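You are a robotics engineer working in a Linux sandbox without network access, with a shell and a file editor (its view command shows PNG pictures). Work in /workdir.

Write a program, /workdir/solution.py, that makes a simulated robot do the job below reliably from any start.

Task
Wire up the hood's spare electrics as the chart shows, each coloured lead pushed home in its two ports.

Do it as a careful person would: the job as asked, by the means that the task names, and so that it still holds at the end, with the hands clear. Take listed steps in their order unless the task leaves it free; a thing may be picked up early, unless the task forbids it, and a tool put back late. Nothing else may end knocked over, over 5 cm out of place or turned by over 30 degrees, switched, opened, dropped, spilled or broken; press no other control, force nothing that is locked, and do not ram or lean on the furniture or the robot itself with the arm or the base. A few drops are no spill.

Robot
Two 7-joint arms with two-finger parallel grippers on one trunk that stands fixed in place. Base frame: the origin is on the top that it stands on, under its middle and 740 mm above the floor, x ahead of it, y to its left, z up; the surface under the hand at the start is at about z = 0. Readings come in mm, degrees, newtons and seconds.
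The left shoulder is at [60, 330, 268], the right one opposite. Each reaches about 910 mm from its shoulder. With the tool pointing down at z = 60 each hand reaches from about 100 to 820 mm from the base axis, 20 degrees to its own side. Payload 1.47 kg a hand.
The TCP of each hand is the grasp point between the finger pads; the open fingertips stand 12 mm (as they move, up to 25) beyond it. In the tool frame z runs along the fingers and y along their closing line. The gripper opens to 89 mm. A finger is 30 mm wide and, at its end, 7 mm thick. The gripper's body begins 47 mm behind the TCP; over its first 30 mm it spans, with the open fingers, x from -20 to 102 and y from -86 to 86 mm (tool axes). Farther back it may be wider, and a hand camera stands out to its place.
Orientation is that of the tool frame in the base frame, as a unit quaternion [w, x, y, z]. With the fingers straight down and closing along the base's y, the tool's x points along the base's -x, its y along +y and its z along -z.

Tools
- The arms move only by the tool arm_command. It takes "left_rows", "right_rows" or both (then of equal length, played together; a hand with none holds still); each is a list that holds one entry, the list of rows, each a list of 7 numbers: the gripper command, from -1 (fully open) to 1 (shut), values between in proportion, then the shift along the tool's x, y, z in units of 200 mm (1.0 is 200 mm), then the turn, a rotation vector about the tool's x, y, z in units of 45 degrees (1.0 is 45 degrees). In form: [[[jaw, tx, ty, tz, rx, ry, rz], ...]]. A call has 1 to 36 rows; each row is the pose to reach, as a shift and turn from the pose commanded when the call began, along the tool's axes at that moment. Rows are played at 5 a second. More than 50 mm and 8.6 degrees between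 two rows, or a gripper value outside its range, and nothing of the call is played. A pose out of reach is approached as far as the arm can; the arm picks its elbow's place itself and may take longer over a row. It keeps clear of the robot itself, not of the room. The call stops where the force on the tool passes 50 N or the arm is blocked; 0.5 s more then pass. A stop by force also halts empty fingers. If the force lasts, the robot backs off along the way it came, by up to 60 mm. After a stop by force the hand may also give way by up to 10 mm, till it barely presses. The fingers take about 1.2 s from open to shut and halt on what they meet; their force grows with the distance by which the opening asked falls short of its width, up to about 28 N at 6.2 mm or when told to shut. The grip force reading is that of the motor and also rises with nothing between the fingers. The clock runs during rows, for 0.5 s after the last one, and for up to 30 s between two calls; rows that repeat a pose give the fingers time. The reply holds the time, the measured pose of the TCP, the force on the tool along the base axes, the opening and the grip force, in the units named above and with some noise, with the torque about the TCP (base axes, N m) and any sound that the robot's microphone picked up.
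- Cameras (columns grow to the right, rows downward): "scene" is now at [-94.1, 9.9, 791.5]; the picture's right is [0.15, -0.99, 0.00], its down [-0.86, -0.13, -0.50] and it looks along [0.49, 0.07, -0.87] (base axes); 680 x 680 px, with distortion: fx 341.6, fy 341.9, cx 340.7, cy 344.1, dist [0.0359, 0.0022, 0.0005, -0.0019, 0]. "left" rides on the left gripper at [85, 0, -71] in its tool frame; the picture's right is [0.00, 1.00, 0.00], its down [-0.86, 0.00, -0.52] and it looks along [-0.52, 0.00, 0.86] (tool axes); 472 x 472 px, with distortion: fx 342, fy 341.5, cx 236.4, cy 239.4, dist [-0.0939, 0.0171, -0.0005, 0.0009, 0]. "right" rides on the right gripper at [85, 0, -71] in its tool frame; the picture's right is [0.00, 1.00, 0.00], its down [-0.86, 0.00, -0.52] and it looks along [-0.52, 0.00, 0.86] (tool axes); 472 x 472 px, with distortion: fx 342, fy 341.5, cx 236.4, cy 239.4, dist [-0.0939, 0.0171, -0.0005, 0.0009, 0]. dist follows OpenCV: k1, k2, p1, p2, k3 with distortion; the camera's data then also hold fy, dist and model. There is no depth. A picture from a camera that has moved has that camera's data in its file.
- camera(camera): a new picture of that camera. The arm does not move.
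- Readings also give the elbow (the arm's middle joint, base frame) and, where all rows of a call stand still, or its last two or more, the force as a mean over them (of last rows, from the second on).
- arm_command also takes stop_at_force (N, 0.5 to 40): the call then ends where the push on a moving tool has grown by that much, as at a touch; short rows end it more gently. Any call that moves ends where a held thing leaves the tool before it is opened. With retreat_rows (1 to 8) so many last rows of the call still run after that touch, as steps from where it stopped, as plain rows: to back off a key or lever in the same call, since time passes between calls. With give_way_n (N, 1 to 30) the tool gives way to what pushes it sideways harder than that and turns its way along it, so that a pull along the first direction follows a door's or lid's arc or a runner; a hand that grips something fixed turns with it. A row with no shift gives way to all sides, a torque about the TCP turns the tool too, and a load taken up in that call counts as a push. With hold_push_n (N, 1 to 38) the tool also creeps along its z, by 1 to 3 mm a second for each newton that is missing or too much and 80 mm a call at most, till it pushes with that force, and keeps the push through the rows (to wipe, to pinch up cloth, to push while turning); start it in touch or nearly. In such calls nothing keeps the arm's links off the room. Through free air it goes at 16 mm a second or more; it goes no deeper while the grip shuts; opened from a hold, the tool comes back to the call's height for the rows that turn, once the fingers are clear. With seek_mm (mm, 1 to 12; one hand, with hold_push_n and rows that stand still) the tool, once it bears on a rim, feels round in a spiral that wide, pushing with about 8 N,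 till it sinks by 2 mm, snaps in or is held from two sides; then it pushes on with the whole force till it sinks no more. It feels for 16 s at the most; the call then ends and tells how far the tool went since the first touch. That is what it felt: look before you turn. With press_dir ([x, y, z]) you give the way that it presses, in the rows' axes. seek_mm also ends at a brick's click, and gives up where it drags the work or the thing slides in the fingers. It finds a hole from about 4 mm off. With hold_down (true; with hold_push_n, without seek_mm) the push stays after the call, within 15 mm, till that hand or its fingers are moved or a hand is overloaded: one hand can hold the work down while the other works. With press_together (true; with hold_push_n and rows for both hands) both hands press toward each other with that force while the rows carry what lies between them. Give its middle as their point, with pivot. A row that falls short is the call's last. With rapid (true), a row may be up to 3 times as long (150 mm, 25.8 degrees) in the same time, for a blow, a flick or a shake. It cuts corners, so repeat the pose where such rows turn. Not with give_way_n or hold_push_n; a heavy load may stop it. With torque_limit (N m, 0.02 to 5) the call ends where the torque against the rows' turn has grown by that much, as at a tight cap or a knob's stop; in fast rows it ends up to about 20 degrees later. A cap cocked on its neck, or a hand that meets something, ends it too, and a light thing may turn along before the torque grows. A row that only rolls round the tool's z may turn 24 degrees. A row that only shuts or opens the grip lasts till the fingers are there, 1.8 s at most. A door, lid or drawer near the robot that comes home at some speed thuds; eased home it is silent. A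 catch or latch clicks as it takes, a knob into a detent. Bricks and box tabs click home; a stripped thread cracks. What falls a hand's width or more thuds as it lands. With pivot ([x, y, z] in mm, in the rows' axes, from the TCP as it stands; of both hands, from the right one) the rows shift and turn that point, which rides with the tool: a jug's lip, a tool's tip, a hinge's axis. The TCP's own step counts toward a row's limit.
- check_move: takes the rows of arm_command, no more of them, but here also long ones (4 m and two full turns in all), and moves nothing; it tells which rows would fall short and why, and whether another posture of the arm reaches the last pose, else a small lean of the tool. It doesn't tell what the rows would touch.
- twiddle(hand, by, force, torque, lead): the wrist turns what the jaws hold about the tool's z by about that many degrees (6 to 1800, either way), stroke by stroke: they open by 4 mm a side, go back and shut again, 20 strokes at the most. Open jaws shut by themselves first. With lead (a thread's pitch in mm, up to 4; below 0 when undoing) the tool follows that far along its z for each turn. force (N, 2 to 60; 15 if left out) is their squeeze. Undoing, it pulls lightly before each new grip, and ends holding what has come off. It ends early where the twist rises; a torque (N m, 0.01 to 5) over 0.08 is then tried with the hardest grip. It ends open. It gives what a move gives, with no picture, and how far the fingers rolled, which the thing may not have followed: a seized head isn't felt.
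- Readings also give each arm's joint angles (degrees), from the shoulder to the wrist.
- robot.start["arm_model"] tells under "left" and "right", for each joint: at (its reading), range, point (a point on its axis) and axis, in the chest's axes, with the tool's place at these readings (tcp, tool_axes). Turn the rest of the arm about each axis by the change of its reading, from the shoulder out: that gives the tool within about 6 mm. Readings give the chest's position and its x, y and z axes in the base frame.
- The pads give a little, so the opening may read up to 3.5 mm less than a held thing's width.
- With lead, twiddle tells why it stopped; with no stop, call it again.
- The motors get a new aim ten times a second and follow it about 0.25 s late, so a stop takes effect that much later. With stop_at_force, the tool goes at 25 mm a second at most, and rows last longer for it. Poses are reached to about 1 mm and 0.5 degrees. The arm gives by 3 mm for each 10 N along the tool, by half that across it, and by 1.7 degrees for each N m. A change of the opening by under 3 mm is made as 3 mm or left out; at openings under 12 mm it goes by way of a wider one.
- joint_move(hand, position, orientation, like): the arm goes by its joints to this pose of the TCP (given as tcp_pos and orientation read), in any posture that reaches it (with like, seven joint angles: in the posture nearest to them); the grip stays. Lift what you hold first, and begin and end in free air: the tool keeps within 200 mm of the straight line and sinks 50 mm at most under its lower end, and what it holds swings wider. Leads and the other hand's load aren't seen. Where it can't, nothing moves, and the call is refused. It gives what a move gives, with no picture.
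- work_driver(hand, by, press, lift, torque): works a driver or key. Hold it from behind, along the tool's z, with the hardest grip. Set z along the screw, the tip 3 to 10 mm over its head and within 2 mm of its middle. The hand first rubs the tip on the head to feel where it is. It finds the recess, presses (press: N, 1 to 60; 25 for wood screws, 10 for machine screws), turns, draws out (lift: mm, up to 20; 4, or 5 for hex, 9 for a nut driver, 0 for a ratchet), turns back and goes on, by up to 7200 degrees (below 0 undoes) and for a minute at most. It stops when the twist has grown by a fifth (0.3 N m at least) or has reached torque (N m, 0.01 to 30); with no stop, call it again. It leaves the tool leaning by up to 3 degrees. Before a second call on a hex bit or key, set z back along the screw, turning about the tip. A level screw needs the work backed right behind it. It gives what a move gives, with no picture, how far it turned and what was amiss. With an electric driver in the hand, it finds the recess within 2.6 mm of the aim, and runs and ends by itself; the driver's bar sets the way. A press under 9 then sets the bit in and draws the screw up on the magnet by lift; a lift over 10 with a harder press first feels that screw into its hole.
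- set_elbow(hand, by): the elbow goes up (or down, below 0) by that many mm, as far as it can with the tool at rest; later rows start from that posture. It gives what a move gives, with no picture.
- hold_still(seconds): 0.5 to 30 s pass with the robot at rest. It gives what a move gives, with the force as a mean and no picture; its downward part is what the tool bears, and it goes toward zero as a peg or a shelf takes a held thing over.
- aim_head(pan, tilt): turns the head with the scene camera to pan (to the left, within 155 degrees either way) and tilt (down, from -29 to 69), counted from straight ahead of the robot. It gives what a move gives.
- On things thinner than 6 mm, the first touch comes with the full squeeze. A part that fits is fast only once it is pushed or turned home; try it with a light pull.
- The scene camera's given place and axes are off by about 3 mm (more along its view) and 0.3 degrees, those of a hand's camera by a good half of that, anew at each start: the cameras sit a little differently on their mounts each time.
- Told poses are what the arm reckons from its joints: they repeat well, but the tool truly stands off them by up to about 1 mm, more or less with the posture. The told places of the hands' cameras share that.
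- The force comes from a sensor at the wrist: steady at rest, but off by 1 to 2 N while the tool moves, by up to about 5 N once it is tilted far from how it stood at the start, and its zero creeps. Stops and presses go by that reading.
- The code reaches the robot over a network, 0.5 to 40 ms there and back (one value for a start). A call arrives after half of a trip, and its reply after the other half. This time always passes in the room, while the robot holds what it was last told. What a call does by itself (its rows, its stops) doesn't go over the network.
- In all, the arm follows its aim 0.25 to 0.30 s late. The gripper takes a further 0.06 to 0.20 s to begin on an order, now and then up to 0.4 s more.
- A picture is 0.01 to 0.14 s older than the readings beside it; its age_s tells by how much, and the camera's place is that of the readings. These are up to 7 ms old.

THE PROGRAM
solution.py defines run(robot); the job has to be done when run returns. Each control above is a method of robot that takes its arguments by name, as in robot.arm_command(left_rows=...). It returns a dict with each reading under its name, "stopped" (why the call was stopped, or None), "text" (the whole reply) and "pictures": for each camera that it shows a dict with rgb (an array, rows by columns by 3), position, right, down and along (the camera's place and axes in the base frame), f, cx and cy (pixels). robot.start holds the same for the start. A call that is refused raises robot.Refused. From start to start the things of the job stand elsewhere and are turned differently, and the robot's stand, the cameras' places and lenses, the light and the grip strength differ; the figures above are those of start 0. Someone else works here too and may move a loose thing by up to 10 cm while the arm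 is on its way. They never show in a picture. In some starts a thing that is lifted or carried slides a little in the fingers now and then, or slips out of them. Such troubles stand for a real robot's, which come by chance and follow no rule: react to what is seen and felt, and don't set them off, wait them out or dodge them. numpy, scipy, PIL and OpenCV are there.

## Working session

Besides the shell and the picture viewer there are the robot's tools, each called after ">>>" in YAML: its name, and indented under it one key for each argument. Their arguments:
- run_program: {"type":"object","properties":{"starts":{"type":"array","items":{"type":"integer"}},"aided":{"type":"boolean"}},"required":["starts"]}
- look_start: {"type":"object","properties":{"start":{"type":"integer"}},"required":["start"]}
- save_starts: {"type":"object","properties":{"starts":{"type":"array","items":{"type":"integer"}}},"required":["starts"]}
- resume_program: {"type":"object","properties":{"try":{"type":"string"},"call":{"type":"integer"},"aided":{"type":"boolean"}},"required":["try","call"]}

Start 0 reads:
clock: 0.0
left_tcp_pos: [326.9, 214.8, 379.9]
left_orientation: [0.0, 0.001, 1.0, 0.001]
left_wrist_force: [0.0, 0.0, 0.0]
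left_ft_torque: [0.0, 0.0, 0.0]
left_gripper_width: 88.8
left_finger_force: 0.1
left_joint angles: [63.0, -40.3, -24.5, 122.4, -15.7, 95.1, -137.7]
left_elbow: [10.1, 476.0, 522.0]
right_tcp_pos: [380.1, -93.3, 381.3]
right_orientation: [0.0, 0.0, 1.0, 0.0]
right_wrist_force: [0.0, 0.0, 0.0]
right_ft_torque: [0.0, 0.0, 0.0]
right_gripper_width: 88.8
right_finger_force: 0.0
right_joint angles: [47.3, -14.9, -9.0, 107.0, -2.3, 87.7, -141.3]
right_elbow: [49.1, -354.0, 565.2]
chest position: [-0.0, 0.1, 268.1]
chest axes: [[1.0, 0.0, 0.0], [0.0, 1.0, 0.0], [0.0, 0.0, 1.0]]
head pan, tilt: [8.5, 60.0]
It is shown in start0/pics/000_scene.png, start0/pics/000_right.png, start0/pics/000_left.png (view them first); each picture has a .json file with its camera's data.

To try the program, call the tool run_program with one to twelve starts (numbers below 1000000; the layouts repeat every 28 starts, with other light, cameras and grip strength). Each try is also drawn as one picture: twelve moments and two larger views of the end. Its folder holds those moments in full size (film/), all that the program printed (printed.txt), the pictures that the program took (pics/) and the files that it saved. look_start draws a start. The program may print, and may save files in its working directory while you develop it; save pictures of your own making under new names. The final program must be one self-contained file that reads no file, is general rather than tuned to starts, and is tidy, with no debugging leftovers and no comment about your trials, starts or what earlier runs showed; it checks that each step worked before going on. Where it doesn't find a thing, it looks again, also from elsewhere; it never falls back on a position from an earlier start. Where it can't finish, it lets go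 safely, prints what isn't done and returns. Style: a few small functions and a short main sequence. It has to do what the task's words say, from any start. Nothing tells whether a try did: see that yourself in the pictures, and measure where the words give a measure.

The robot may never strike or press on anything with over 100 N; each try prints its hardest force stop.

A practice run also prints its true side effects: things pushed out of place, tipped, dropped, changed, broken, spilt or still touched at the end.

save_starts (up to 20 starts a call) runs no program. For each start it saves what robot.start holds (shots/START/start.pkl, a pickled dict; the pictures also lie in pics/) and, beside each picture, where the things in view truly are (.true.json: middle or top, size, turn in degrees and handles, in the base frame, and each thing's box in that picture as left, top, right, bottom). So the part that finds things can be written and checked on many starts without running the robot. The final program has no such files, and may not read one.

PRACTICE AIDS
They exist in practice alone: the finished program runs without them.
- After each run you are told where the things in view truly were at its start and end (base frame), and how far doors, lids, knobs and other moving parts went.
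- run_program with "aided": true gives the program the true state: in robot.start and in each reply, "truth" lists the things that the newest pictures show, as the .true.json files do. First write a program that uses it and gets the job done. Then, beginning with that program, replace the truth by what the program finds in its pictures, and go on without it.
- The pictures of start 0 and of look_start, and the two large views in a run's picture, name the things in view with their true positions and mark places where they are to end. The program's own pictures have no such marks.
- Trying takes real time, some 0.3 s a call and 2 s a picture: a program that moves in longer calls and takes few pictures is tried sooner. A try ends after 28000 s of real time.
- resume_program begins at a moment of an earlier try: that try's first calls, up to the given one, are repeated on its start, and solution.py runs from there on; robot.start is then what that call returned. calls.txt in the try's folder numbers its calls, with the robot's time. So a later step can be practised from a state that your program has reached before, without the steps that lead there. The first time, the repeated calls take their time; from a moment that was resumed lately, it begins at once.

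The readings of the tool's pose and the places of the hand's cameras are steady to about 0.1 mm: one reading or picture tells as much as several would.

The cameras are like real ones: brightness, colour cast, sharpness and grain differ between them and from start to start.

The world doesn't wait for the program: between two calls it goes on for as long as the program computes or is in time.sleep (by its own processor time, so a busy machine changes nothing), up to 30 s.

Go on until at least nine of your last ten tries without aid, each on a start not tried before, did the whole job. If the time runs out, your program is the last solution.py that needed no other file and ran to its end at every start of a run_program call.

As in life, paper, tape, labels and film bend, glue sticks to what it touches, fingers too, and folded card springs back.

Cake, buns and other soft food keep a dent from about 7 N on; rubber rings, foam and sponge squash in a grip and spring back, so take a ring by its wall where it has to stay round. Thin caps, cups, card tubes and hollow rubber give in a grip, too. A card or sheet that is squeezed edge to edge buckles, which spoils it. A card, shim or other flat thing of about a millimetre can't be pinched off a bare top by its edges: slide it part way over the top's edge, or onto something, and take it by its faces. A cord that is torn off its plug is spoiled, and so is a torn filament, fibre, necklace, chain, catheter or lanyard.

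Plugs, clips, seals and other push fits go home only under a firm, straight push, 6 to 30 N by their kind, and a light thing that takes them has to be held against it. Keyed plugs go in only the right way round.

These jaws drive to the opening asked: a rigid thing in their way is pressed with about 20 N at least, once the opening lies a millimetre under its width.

```bash
cd /workdir; ls -laR . | head -50; cat start0/pics/*.json; nproc; free -g; python3 -c "import cv2, scipy, numpy, PIL; print(cv2.__version__, scipy.__version__, numpy.__version__, PIL.__version__)"; python3 --version
```

```text
.:
total 16
drwxr-xr-x  4 agent agent 4096 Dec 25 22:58 .
drwxr-xr-x 22 root  root  4096 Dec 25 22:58 ..
drwxr-xr-x  2 agent agent 4096 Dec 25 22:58 pics
drwxr-xr-x  3 agent agent 4096 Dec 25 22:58 start0

./pics:
total 8
drwxr-xr-x 2 agent agent 4096 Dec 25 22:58 .
drwxr-xr-x 4 agent agent 4096 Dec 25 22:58 ..

./start0:
total 12
drwxr-xr-x 3 agent agent 4096 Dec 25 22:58 .
drwxr-xr-x 4 agent agent 4096 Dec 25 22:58 ..
drwxr-xr-x 2 agent agent 4096 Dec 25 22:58 pics

./start0/pics:
total 1252
drwxr-xr-x 2 agent agent   4096 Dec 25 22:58 .
drwxr-xr-x 3 agent agent   4096 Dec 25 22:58 ..
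-rw-r--r-- 1 agent agent    273 Jan  1  1970 000_left.json
-rw-r--r-- 1 agent agent 373036 Jan  1  1970 000_left.png
-rw-r--r-- 1 agent agent    273 Jan  1  1970 000_right.json
-rw-r--r-- 1 agent agent 345272 Jan  1  1970 000_right.png
-rw-r--r-- 1 agent agent    270 Jan  1  1970 000_scene.json
-rw-r--r-- 1 agent agent 533403 Jan  1  1970 000_scene.png
{"position": [242.3, 214.9, 450.8], "right": [0.0016, 1.0, -0.0002], "down": [0.8563, -0.0012, 0.5165], "along": [0.5165, -0.0011, -0.8563], "f": 342.0, "cx": 236.4, "cy": 239.4, "fy": 341.5, "dist": [-0.0939, 0.0171, -0.0005, 0.0009, 0], "model": "radial", "age_s": 0.106}{"position": [294.4, -92.9, 452.1], "right": [-0.0006, 1.0, -0.0011], "down": [0.8563, 0.0011, 0.5165], "along": [0.5165, -0.0006, -0.8563], "f": 342.0, "cx": 236.4, "cy": 239.4, "fy": 341.5, "dist": [-0.0939, 0.0171, -0.0005, 0.0009, 0], "model": "radial", "age_s": 0.083}{"position": [-94.1, 9.9, 791.5], "right": [0.1478, -0.989, 0.0], "down": [-0.8567, -0.1281, -0.4996], "along": [0.4941, 0.0739, -0.8662], "f": 341.6, "cx": 340.7, "cy": 344.1, "fy": 341.9, "dist": [0.0359, 0.0022, 0.0005, -0.0019, 0], "model": "radial", "age_s": 0.103}2
               total        used        free      shared  buff/cache   available
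Mem:               3           0           3           0           0           3
Swap:              0           0           0
4.12.0 1.16.1 2.3.5 12.3.0
Python 3.13.15
```

View /workdir/start0/pics/000_scene.png

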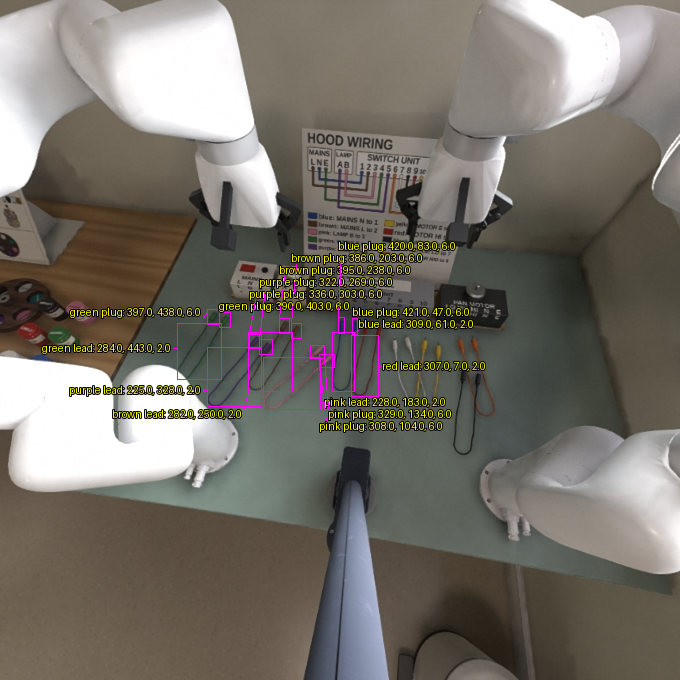

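View /workdir/start0/pics/000_right.png

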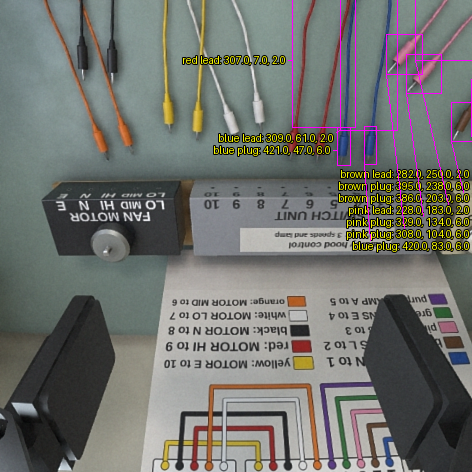

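View /workdir/start0/pics/000_left.png

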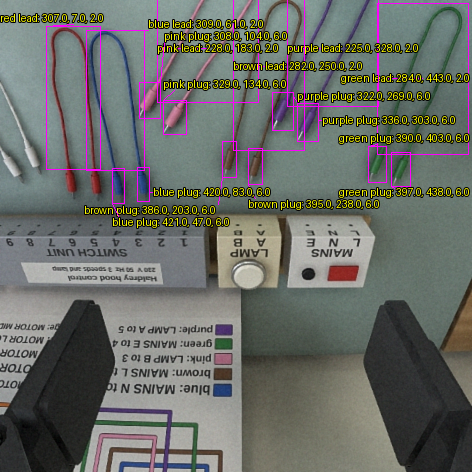

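>>> save_starts:
  starts: [0,1,2,3,4,5,6,7,8,9,10,11,12,13,14,15,16,17,18,19]

```text
shots/0: start.pkl, pics/000_scene.true.json, pics/000_right.true.json, pics/000_left.true.json
shots/1: start.pkl, pics/000_scene.true.json, pics/000_right.true.json, pics/000_left.true.json
shots/2: start.pkl, pics/000_scene.true.json, pics/000_right.true.json, pics/000_left.true.json
shots/3: start.pkl, pics/000_scene.true.json, pics/000_right.true.json, pics/000_left.true.json
shots/4: start.pkl, pics/000_scene.true.json, pics/000_right.true.json, pics/000_left.true.json
shots/5: start.pkl, pics/000_scene.true.json, pics/000_right.true.json, pics/000_left.true.json
shots/6: start.pkl, pics/000_scene.true.json, pics/000_right.true.json, pics/000_left.true.json
shots/7: start.pkl, pics/000_scene.true.json, pics/000_right.true.json, pics/000_left.true.json
shots/8: start.pkl, pics/000_scene.true.json, pics/000_right.true.json, pics/000_left.true.json
shots/9: start.pkl, pics/000_scene.true.json, pics/000_right.true.json, pics/000_left.true.json
shots/10: start.pkl, pics/000_scene.true.json, pics/000_right.true.json, pics/000_left.true.json
shots/11: start.pkl, pics/000_scene.true.json, pics/000_right.true.json, pics/000_left.true.json
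shots/12: start.pkl, pics/000_scene.true.json, pics/000_right.true.json, pics/000_left.true.json
shots/13: start.pkl, pics/000_scene.true.json, pics/000_right.true.json, pics/000_left.true.json
shots/14: start.pkl, pics/000_scene.true.json, pics/000_right.true.json, pics/000_left.true.json
shots/15: start.pkl, pics/000_scene.true.json, pics/000_right.true.json, pics/000_left.true.json
shots/16: start.pkl, pics/000_scene.true.json, pics/000_right.true.json, pics/000_left.true.json
shots/17: start.pkl, pics/000_scene.true.json, pics/000_right.true.json, pics/000_left.true.json
shots/18: start.pkl, pics/000_scene.true.json, pics/000_right.true.json, pics/000_left.true.json
shots/19: start.pkl, pics/000_scene.true.json, pics/000_right.true.json, pics/000_left.true.json
```

>>> look_start:
  start: 1

```text
clock: 0.0
left_tcp_pos: [414.6, 205.6, 373.4]
left_orientation: [0.0, 0.0, 1.0, 0.0]
left_wrist_force: [0.0, 0.0, 0.0]
left_ft_torque: [0.0, 0.0, 0.0]
left_gripper_width: 88.7
left_finger_force: 0.1
left_joint angles: [79.4, -30.1, -43.8, 111.4, -20.3, 91.2, -140.7]
left_elbow: [75.1, 449.1, 540.0]
right_tcp_pos: [372.4, -121.4, 372.4]
right_orientation: [0.0, 0.0, 1.0, 0.0]
right_wrist_force: [0.0, 0.0, 0.0]
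right_ft_torque: [0.0, 0.0, 0.0]
right_gripper_width: 88.7
right_finger_force: 0.2
right_joint angles: [60.6, -20.9, -21.2, 112.5, -7.4, 87.2, -139.0]
right_elbow: [48.2, -391.2, 559.1]
chest position: [0.1, -0.1, 268.0]
chest axes: [[1.0, 0.0, 0.0], [0.0, 1.0, 0.0], [0.0, 0.0, 1.0]]
head pan, tilt: [-5.8, 62.5]
pictures: runs/002_start1/pics/000_scene.png, runs/002_start1/pics/000_right.png, runs/002_start1/pics/000_left.png
```

```bash
cd /workdir; ls shots/0 shots/0/pics; cat shots/0/pics/000_scene.true.json; echo; cat shots/0/pics/000_left.true.json; echo; python3 -c "
import pickle
s=pickle.load(open('shots/0/start.pkl','rb'))
for k,v in s.items():
    if k=='pictures':
        for c,p in v.items(): print(c,{a:(b if a!='rgb' else b.shape) for a,b in p.items()})
    else: print(k,repr(v))
"
```

```text
shots/0:
pics
start.pkl

shots/0/pics:
000_left.json
000_left.png
000_left.true.json
000_right.json
000_right.png
000_right.true.json
000_scene.json
000_scene.png
000_scene.true.json
{"time_s": 0.0, "things": [{"name": "green lead", "centre": [284.0, 443.0, 2.0], "corners": [[205.0, 446.0, 2.0], [367.0, 408.0, 6.0], [374.0, 443.0, 6.0], [209.0, 471.0, 2.0]], "top_z": 6.0, "box": [177, 323, 221, 379]}, {"name": "green plug", "centre": [397.0, 438.0, 6.0], "size": [12.0, 12.0, 50.0], "yaw": 79.0, "tilt": 90, "foot_top_z": [0.0, 12.0], "box": [207, 309, 219, 324]}, {"name": "green plug", "centre": [390.0, 403.0, 6.0], "size": [12.0, 12.0, 50.0], "yaw": 79.0, "tilt": 90, "foot_top_z": [0.0, 12.0], "box": [219, 312, 230, 327]}, {"name": "purple lead", "centre": [225.0, 328.0, 2.0], "corners": [[150.0, 342.0, 2.0], [301.0, 278.0, 6.0], [314.0, 311.0, 6.0], [161.0, 372.0, 2.0]], "top_z": 6.0, "box": [207, 347, 261, 406]}, {"name": "purple plug", "centre": [336.0, 303.0, 6.0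], "size": [12.0, 12.0, 50.0], "yaw": 68.0, "tilt": 90, "foot_top_z": [0.0, 12.0], "box": [249, 334, 261, 348]}, {"name": "purple plug", "centre": [322.0, 269.0, 6.0], "size": [12.0, 12.0, 50.0], "yaw": 68.0, "tilt": 90, "foot_top_z": [0.0, 12.0], "box": [259, 339, 272, 354]}, {"name": "brown lead", "centre": [282.0, 250.0, 2.0], "corners": [[204.0, 258.0, 2.0], [363.0, 209.0, 6.0], [373.0, 244.0, 6.0], [210.0, 283.0, 2.0]], "top_z": 6.0, "box": [248, 332, 292, 391]}, {"name": "brown plug", "centre": [395.0, 238.0, 6.0], "size": [12.0, 12.0, 50.0], "yaw": 75.0, "tilt": 90, "foot_top_z": [0.0, 12.0], "box": [279, 318, 289, 333]}, {"name": "brown plug", "centre": [386.0, 203.0, 6.0], "size": [12.0, 12.0, 50.0], "yaw": 75.0, "tilt": 90, "foot_top_z": [0.0, 12.0], "box": [291, 323, 301, 338]}, {"name": "pink lead", "centre": [228.0, 183.0, 2.0], "corners": [[162.0, 215.0, 2.0], [289.0, 117.0, 6.0], [310.0, 147.0, 6.0], [176.0, 237.0, 2.0]], "top_z": 6.0, "box": [263, 357, 320, 409]}, {"name": "pink plug", "centre": [329.0, 134.0, 6.0], "size": [12.0, 12.0, 50.0], "yaw": 55.0, "tilt": 90, "foot_top_z": [0.0, 12.0], "box": [310, 345, 324, 358]}, {"name": "pink plug", "centre": [308.0, 104.0, 6.0], "size": [12.0, 12.0, 50.0], "yaw": 55.0, "tilt": 90, "foot_top_z": [0.0, 12.0], "box": [319, 354, 334, 367]}, {"name": "blue lead", "centre": [309.0, 61.0, 2.0], "corners": [[238.0, 74.0, 2.0], [235.0, 48.0, 2.0], [398.0, 46.0, 6.0], [397.0, 82.0, 6.0]], "top_z": 6.0, "box": [332, 332, 354, 391]}, {"name": "blue plug", "centre": [420.0, 83.0, 6.0], "size": [12.0, 12.0, 50.0], "yaw": 92.0, "tilt": 90, "foot_top_z": [0.0, 12.0], "box": [338, 317, 344, 333]}, {"name": "blue plug", "centre": [421.0, 47.0, 6.0], "size": [12.0, 12.0, 50.0], "yaw": 92.0, "tilt": 90, "foot_top_z": [0.0, 12.0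], "box": [352, 318, 357, 334]}, {"name": "red lead", "centre": [307.0, 7.0, 2.0], "corners": [[228.0, 1.0, 2.0], [394.0, -18.0, 6.0], [396.0, 18.0, 6.0], [234.0, 28.0, 2.0]], "top_z": 6.0, "box": [351, 335, 378, 396]}]}
{"time_s": 0.0, "things": [{"name": "green lead", "centre": [284.0, 443.0, 2.0], "corners": [[205.0, 446.0, 2.0], [367.0, 408.0, 6.0], [374.0, 443.0, 6.0], [209.0, 471.0, 2.0]], "top_z": 6.0, "box": [377, 3, 468, 154]}, {"name": "green plug", "centre": [397.0, 438.0, 6.0], "size": [12.0, 12.0, 50.0], "yaw": 79.0, "tilt": 90, "foot_top_z": [0.0, 12.0], "box": [391, 152, 410, 186]}, {"name": "green plug", "centre": [390.0, 403.0, 6.0], "size": [12.0, 12.0, 50.0], "yaw": 79.0, "tilt": 90, "foot_top_z": [0.0, 12.0], "box": [368, 146, 386, 182]}, {"name": "purple lead", "centre": [225.0, 328.0, 2.0], "corners": [[150.0, 342.0, 2.0], [301.0, 278.0, 6.0], [314.0, 311.0, 6.0], [161.0, 372.0, 2.0]], "top_z": 6.0, "box": [287, -11, 378, 106]}, {"name": "purple plug", "centre": [336.0, 303.0, 6.0], "size": [12.0, 12.0, 50.0], "yaw": 68.0, "tilt": 90, "foot_top_z": [0.0, 12.0], "box": [297, 103, 318, 141]}, {"name": "purple plug", "centre": [322.0, 269.0, 6.0], "size": [12.0, 12.0, 50.0], "yaw": 68.0, "tilt": 90, "foot_top_z": [0.0, 12.0], "box": [272, 92, 293, 130]}, {"name": "brown lead", "centre": [282.0, 250.0, 2.0], "corners": [[204.0, 258.0, 2.0], [363.0, 209.0, 6.0], [373.0, 244.0, 6.0], [210.0, 283.0, 2.0]], "top_z": 6.0, "box": [233, -1, 304, 150]}, {"name": "brown plug", "centre": [395.0, 238.0, 6.0], "size": [12.0, 12.0, 50.0], "yaw": 75.0, "tilt": 90, "foot_top_z": [0.0, 12.0], "box": [248, 148, 262, 184]}, {"name": "brown plug", "centre": [386.0, 203.0, 6.0], "size": [12.0, 12.0, 50.0], "yaw": 75.0, "tilt": 90, "foot_top_z": [0.0, 12.0], "box": [222, 141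, 236, 177]}, {"name": "pink lead", "centre": [228.0, 183.0, 2.0], "corners": [[162.0, 215.0, 2.0], [289.0, 117.0, 6.0], [310.0, 147.0, 6.0], [176.0, 237.0, 2.0]], "top_z": 6.0, "box": [157, -11, 258, 102]}, {"name": "pink plug", "centre": [329.0, 134.0, 6.0], "size": [12.0, 12.0, 50.0], "yaw": 55.0, "tilt": 90, "foot_top_z": [0.0, 12.0], "box": [163, 100, 186, 134]}, {"name": "pink plug", "centre": [308.0, 104.0, 6.0], "size": [12.0, 12.0, 50.0], "yaw": 55.0, "tilt": 90, "foot_top_z": [0.0, 12.0], "box": [139, 82, 160, 118]}, {"name": "blue lead", "centre": [309.0, 61.0, 2.0], "corners": [[238.0, 74.0, 2.0], [235.0, 48.0, 2.0], [398.0, 46.0, 6.0], [397.0, 82.0, 6.0]], "top_z": 6.0, "box": [86, 30, 144, 170]}, {"name": "blue plug", "centre": [420.0, 83.0, 6.0], "size": [12.0, 12.0, 50.0], "yaw": 92.0, "tilt": 90, "foot_top_z": [0.0, 12.0], "box": [137, 167, 149, 201]}, {"name": "blue plug", "centre": [421.0, 47.0, 6.0], "size": [12.0, 12.0, 50.0], "yaw": 92.0, "tilt": 90, "foot_top_z": [0.0, 12.0], "box": [112, 168, 124, 203]}, {"name": "red lead", "centre": [307.0, 7.0, 2.0], "corners": [[228.0, 1.0, 2.0], [394.0, -18.0, 6.0], [396.0, 18.0, 6.0], [234.0, 28.0, 2.0]], "top_z": 6.0, "box": [46, 26, 100, 169]}]}
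stopped None
text 'clock: 0.0\nleft_tcp_pos: [326.9, 214.8, 379.9]\nleft_orientation: [0.0, 0.001, 1.0, 0.001]\nleft_wrist_force: [0.0, 0.0, 0.0]\nleft_ft_torque: [0.0, 0.0, 0.0]\nleft_gripper_width: 88.8\nleft_finger_force: 0.1\nleft_joint angles: [63.0, -40.3, -24.5, 122.4, -15.7, 95.1, -137.7]\nleft_elbow: [10.1, 476.0, 522.0]\nright_tcp_pos: [380.1, -93.3, 381.3]\nright_orientation: [0.0, 0.0, 1.0, 0.0]\nright_wrist_force: [0.0, 0.0, 0.0]\nright_ft_torque: [0.0, 0.0, 0.0]\nright_gripper_width: 88.8\nright_finger_force: 0.0\nright_joint angles: [47.3, -14.9, -9.0, 107.0, -2.3, 87.7, -141.3]\nright_elbow: [49.1, -354.0, 565.2]\nchest position: [-0.0, 0.1, 268.1]\nchest axes: [[1.0, 0.0, 0.0], [0.0, 1.0, 0.0], [0.0, 0.0, 1.0]]\nhead pan, tilt: [8.5, 60.0]'
clock 0.0
left_tcp_pos [326.9, 214.8, 379.9]
left_orientation [0.0, 0.001, 1.0, 0.001]
left_wrist_force [0.0, 0.0, 0.0]
left_ft_torque [0.0, 0.0, 0.0]
left_gripper_width 88.8
left_finger_force 0.1
left_joint angles [63.0, -40.3, -24.5, 122.4, -15.7, 95.1, -137.7]
left_elbow [10.1, 476.0, 522.0]
right_tcp_pos [380.1, -93.3, 381.3]
right_orientation [0.0, 0.0, 1.0, 0.0]
right_wrist_force [0.0, 0.0, 0.0]
right_ft_torque [0.0, 0.0, 0.0]
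right_gripper_width 88.8
right_finger_force 0.0
right_joint angles [47.3, -14.9, -9.0, 107.0, -2.3, 87.7, -141.3]
right_elbow [49.1, -354.0, 565.2]
chest position [-0.0, 0.1, 268.1]
chest axes [[1.0, 0.0, 0.0], [0.0, 1.0, 0.0], [0.0, 0.0, 1.0]]
head pan, tilt [8.5, 60.0]
scene {'position': array([-94.1,   9.9, 791.5]), 'right': array([ 0.1478, -0.989 ,  0.    ]), 'down': array([-0.8567, -0.1281, -0.4996]), 'along': array([ 0.4941,  0.0739, -0.8662]), 'f': 341.6, 'cx': 340.7, 'cy': 344.1, 'fy': 341.9, 'dist': array([ 0.0359,  0.0022,  0.0005, -0.0019,  0.    ]), 'model': 'radial', 'age_s': 0.103, 'rgb': (680, 680, 3)}
right {'position': array([294.4, -92.9, 452.1]), 'right': array([-6.0e-04,  1.0e+00, -1.1e-03]), 'down': array([0.8563, 0.0011, 0.5165]), 'along': array([ 5.165e-01, -6.000e-04, -8.563e-01]), 'f': 342.0, 'cx': 236.4, 'cy': 239.4, 'fy': 341.5, 'dist': array([-0.0939,  0.0171, -0.0005,  0.0009,  0.    ]), 'model': 'radial', 'age_s': 0.083, 'rgb': (472, 472, 3)}
left {'position': array([242.3, 214.9, 450.8]), 'right': array([ 1.6e-03,  1.0e+00, -2.0e-04]), 'down': array([ 0.8563, -0.0012,  0.5165]), 'along': array([ 0.5165, -0.0011, -0.8563]), 'f': 342.0, 'cx': 236.4, 'cy': 239.4, 'fy': 341.5, 'dist': array([-0.0939,  0.0171, -0.0005,  0.0009,  0.    ]), 'model': 'radial', 'age_s': 0.106, 'rgb': (472, 472, 3)}
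arm_model {'left': {'at': [63.0, -40.31, -24.47, 122.44, -15.66, 95.08, -137.67], 'range': [[-175.0, 175.0], [-116.0, 118.0], [-175.0, 175.0], [-3.0, 181.0], [-175.0, 175.0], [-95.0, 178.0], [-175.0, 175.0]], 'point': [[60.0, 330.0, 0.0], [60.0, 330.0, 0.0], [-26.0, 498.9, 223.5], [9.9, 476.3, 254.4], [270.8, 265.8, 358.9], [270.8, 265.8, 358.9], [326.9, 214.6, 261.8]], 'axis': [[0.0, 0.0, -1.0], [0.891, 0.4539, 0.0], [0.2936, -0.5764, -0.7626], [0.6677, 0.6946, -0.2679], [-0.7349, 0.6725, -0.0879], [0.675, 0.7378, 0.0009], [-0.0002, -0.0011, 1.0]], 'slides': [False, False, False, False, False, False, False], 'tcp': [326.9, 214.7, 112.0], 'tool_axes': [[-1.0, 0.0023, -0.0002], [0.0023, 1.0, 0.0011], [0.0002, 0.0011, -1.0]]}, 'right': {'at': [47.3, -14.85, -9.03, 106.99, -2.32, 87.67, -141.34], 'range': [[-175.0, 175.0], [-116.0, 118.0], [-175.0, 175.0], [-3.0, 181.0], [-175.0, 175.0], [-95.0, 178.0], [-175.0, 175.0]], 'point': [[60.0, -330.0, 0.0], [60.0, -330.0, 0.0], [9.1, -385.2, 283.2], [49.1, -353.9, 296.5], [320.7, -140.6, 360.1], [320.7, -140.6, 360.1], [380.1, -93.2, 263.1]], 'axis': [[0.0, 0.0, 1.0], [-0.735, 0.6781, 0.0], [-0.1738, -0.1884, 0.9666], [-0.623, 0.7812, 0.0402], [0.7802, 0.6242, -0.0404], [-0.6247, 0.7808, -0.0002], [0.0003, 0.0, -1.0]], 'slides': [False, False, False, False, False, False, False], 'tcp': [380.2, -93.1, 113.3], 'tool_axes': [[-1.0, 0.0, -0.0003], [0.0, 1.0, 0.0], [0.0003, 0.0, -1.0]]}}
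```

>>> save_starts:
  starts: [20,21,22,23,24,25,26,27]

```text
shots/20: start.pkl, pics/000_scene.true.json, pics/000_right.true.json, pics/000_left.true.json
shots/21: start.pkl, pics/000_scene.true.json, pics/000_right.true.json, pics/000_left.true.json
shots/22: start.pkl, pics/000_scene.true.json, pics/000_right.true.json, pics/000_left.true.json
shots/23: start.pkl, pics/000_scene.true.json, pics/000_right.true.json, pics/000_left.true.json
shots/24: start.pkl, pics/000_scene.true.json, pics/000_right.true.json, pics/000_left.true.json
shots/25: start.pkl, pics/000_scene.true.json, pics/000_right.true.json, pics/000_left.true.json
shots/26: start.pkl, pics/000_scene.true.json, pics/000_right.true.json, pics/000_left.true.json
shots/27: start.pkl, pics/000_scene.true.json, pics/000_right.true.json, pics/000_left.true.json
```

View /workdir/runs/002_start1/pics/000_scene.png

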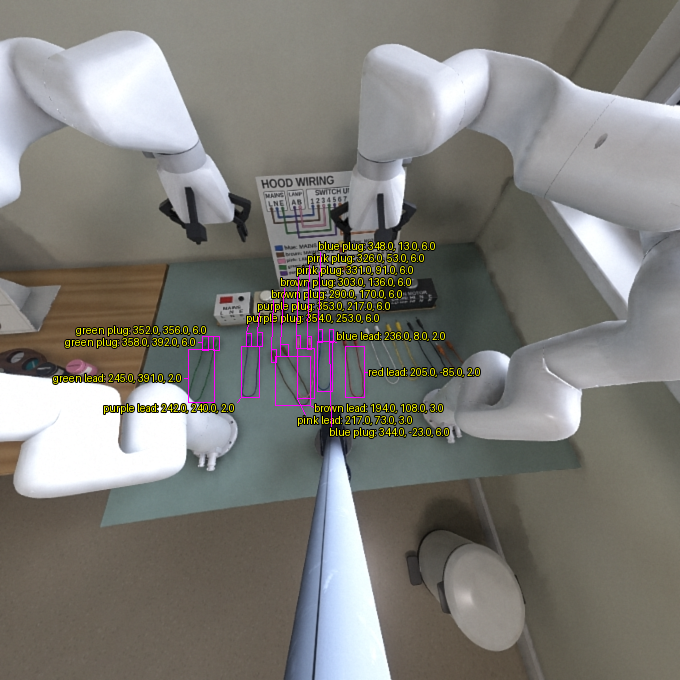

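```bash
cd /workdir; mkdir -p v; cat > view.py <<'EOF'
import pickle, numpy as np, cv2
def load(i): return pickle.load(open(f'/workdir/shots/{i}/start.pkl','rb'))
def save(name,rgb): cv2.imwrite(f'/workdir/v/{name}.png', rgb[...,::-1])
def rays(p, pts):
    pts=np.asarray(pts,float)
    d=pts-np.array(p['position'])
    x=d@np.array(p['right']); y=d@np.array(p['down']); z=d@np.array(p['along'])
    x=x/z;y=y/z
    k1,k2,p1,p2,k3=p['dist']
    r2=x*x+y*y
    rad=1+k1*r2+k2*r2*r2+k3*r2**3
    xd=x*rad+2*p1*x*y+p2*(r2+2*x*x); yd=y*rad+p1*(r2+2*y*y)+2*p2*x*y
    return np.stack([p['f']*xd+p['cx'],p['fy']*yd+p['cy']],-1)
def ortho(p,x0,x1,y0,y1,z=0,res=1.0):
    X,Y=np.meshgrid(np.arange(x1,x0,-res),np.arange(y1,y0,-res),indexing='ij')
    uv=rays(p,np.stack([X,Y,0*X+z],-1)).astype(np.float32)
    return cv2.remap(p['rgb'],uv[...,0],uv[...,1],cv2.INTER_CUBIC)
EOF
python3 -c "
from view import *
s=load(0)
im=s['pictures']['scene']['rgb']
save('a',cv2.resize(im[110:470,160:540],None,fx=3,fy=3,interpolation=cv2.INTER_CUBIC))
l=s['pictures']['left']['rgb'][::-1,::-1];r=s['pictures']['right']['rgb'][::-1,::-1]
save('b',cv2.resize(np.hstack([l,r]),None,fx=2,fy=2,interpolation=cv2.INTER_CUBIC))
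"
```

```text
(no output)
```

View /workdir/v/a.png

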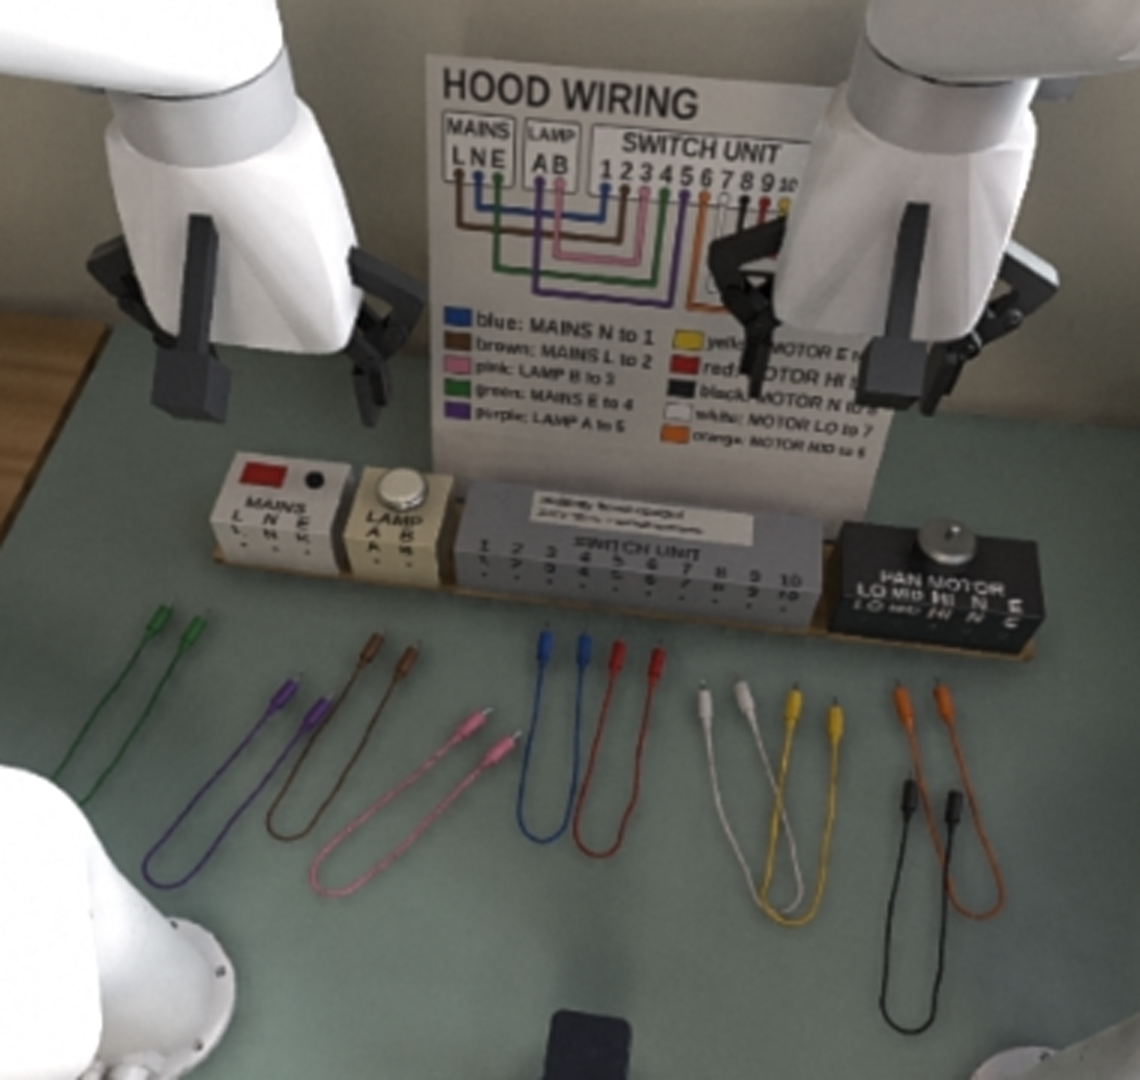

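View /workdir/v/b.png

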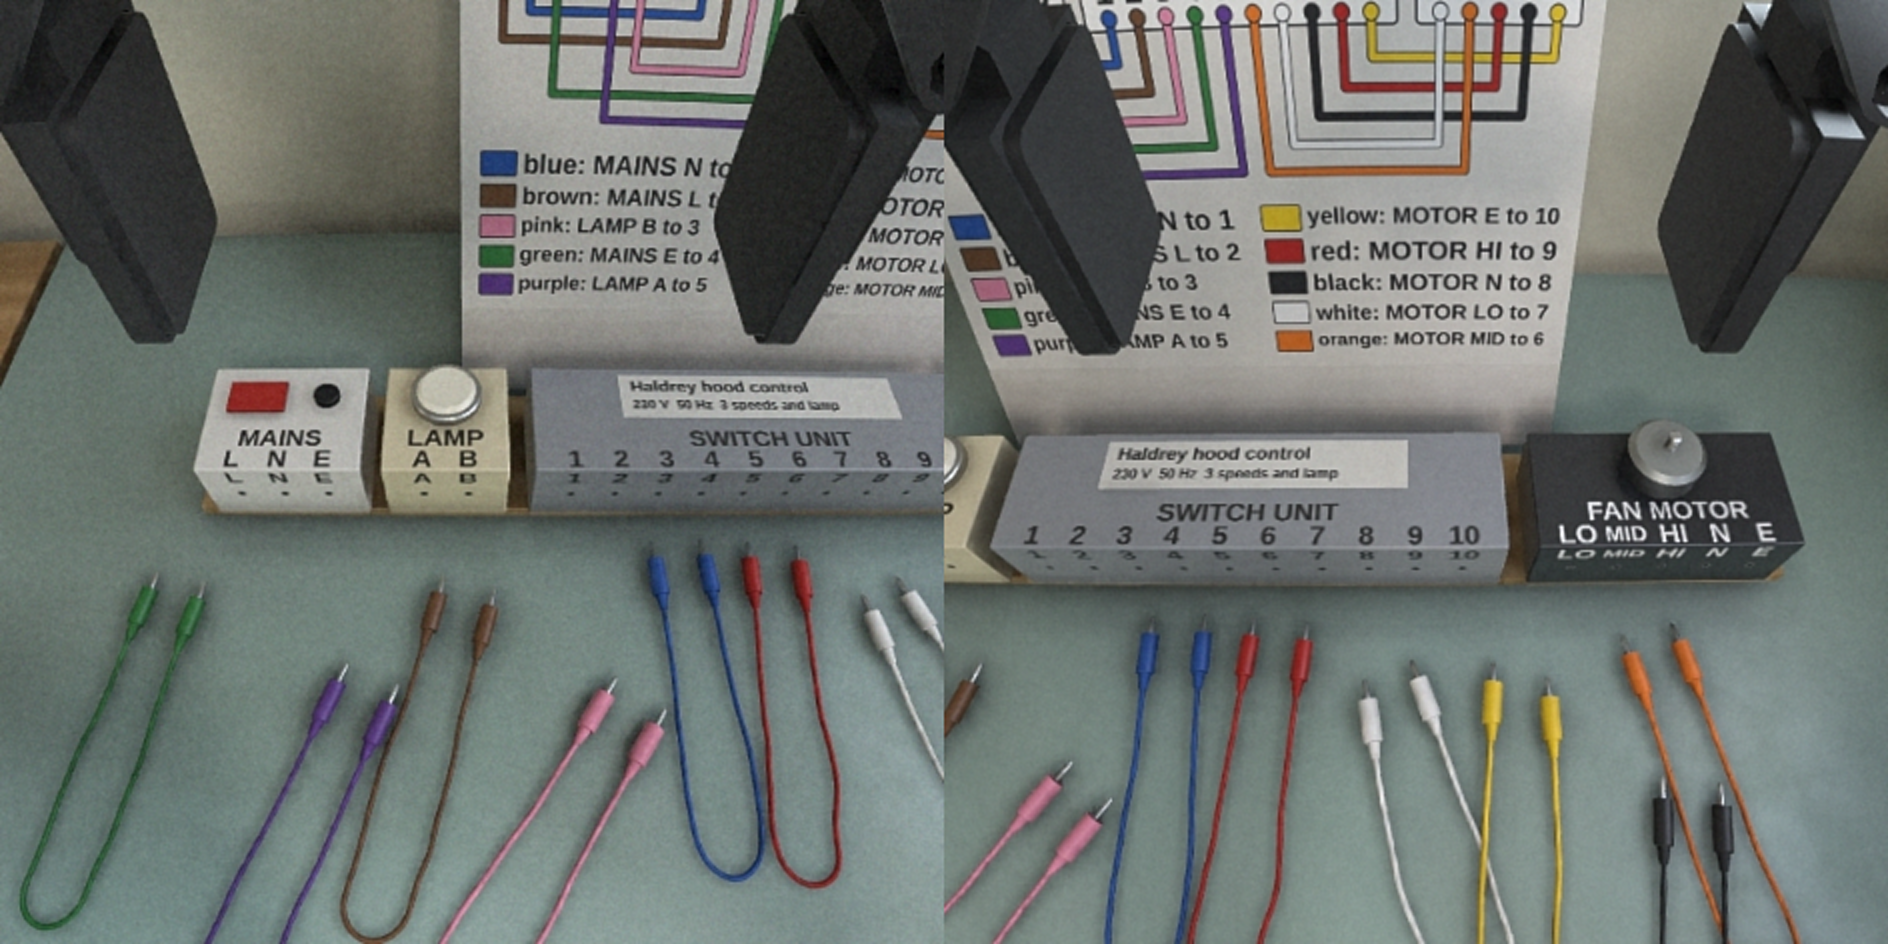

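```bash
cd /workdir; python3 -c "
from view import *
for g in range(3):
    ims=[]
    for i in range(g*10,min(g*10+10,28)):
        s=load(i)
        o=ortho(s['pictures']['scene'],80,700,-550,550,res=1.7)
        cv2.putText(o,str(i),(5,25),0,0.8,(255,255,0),2)
        ims.append(o)
    while len(ims)<12: ims.append(ims[0]*0)
    save(f'o{g}',np.vstack([np.hstack(ims[k:k+3]) for k in range(0,12,3)]))
ims=[]
for i in range(28):
    s=load(i)
    p=s['pictures']['scene']
    uv=rays(p,[[620,50,150]])[0].astype(int)
    o=p['rgb'][max(0,uv[1]-100):max(0,uv[1]-100)+190,uv[0]-110:uv[0]+110].copy()
    o=cv2.resize(o,None,fx=1.5,fy=1.5,interpolation=cv2.INTER_CUBIC)
    cv2.putText(o,str(i),(5,25),0,0.8,(255,255,0),2)
    ims.append(o)
while len(ims)<30: ims.append(ims[0]*0)
save('ch',np.vstack([np.hstack(ims[k:k+6]) for k in range(0,30,6)]))
"
```

```text
(no output)
```

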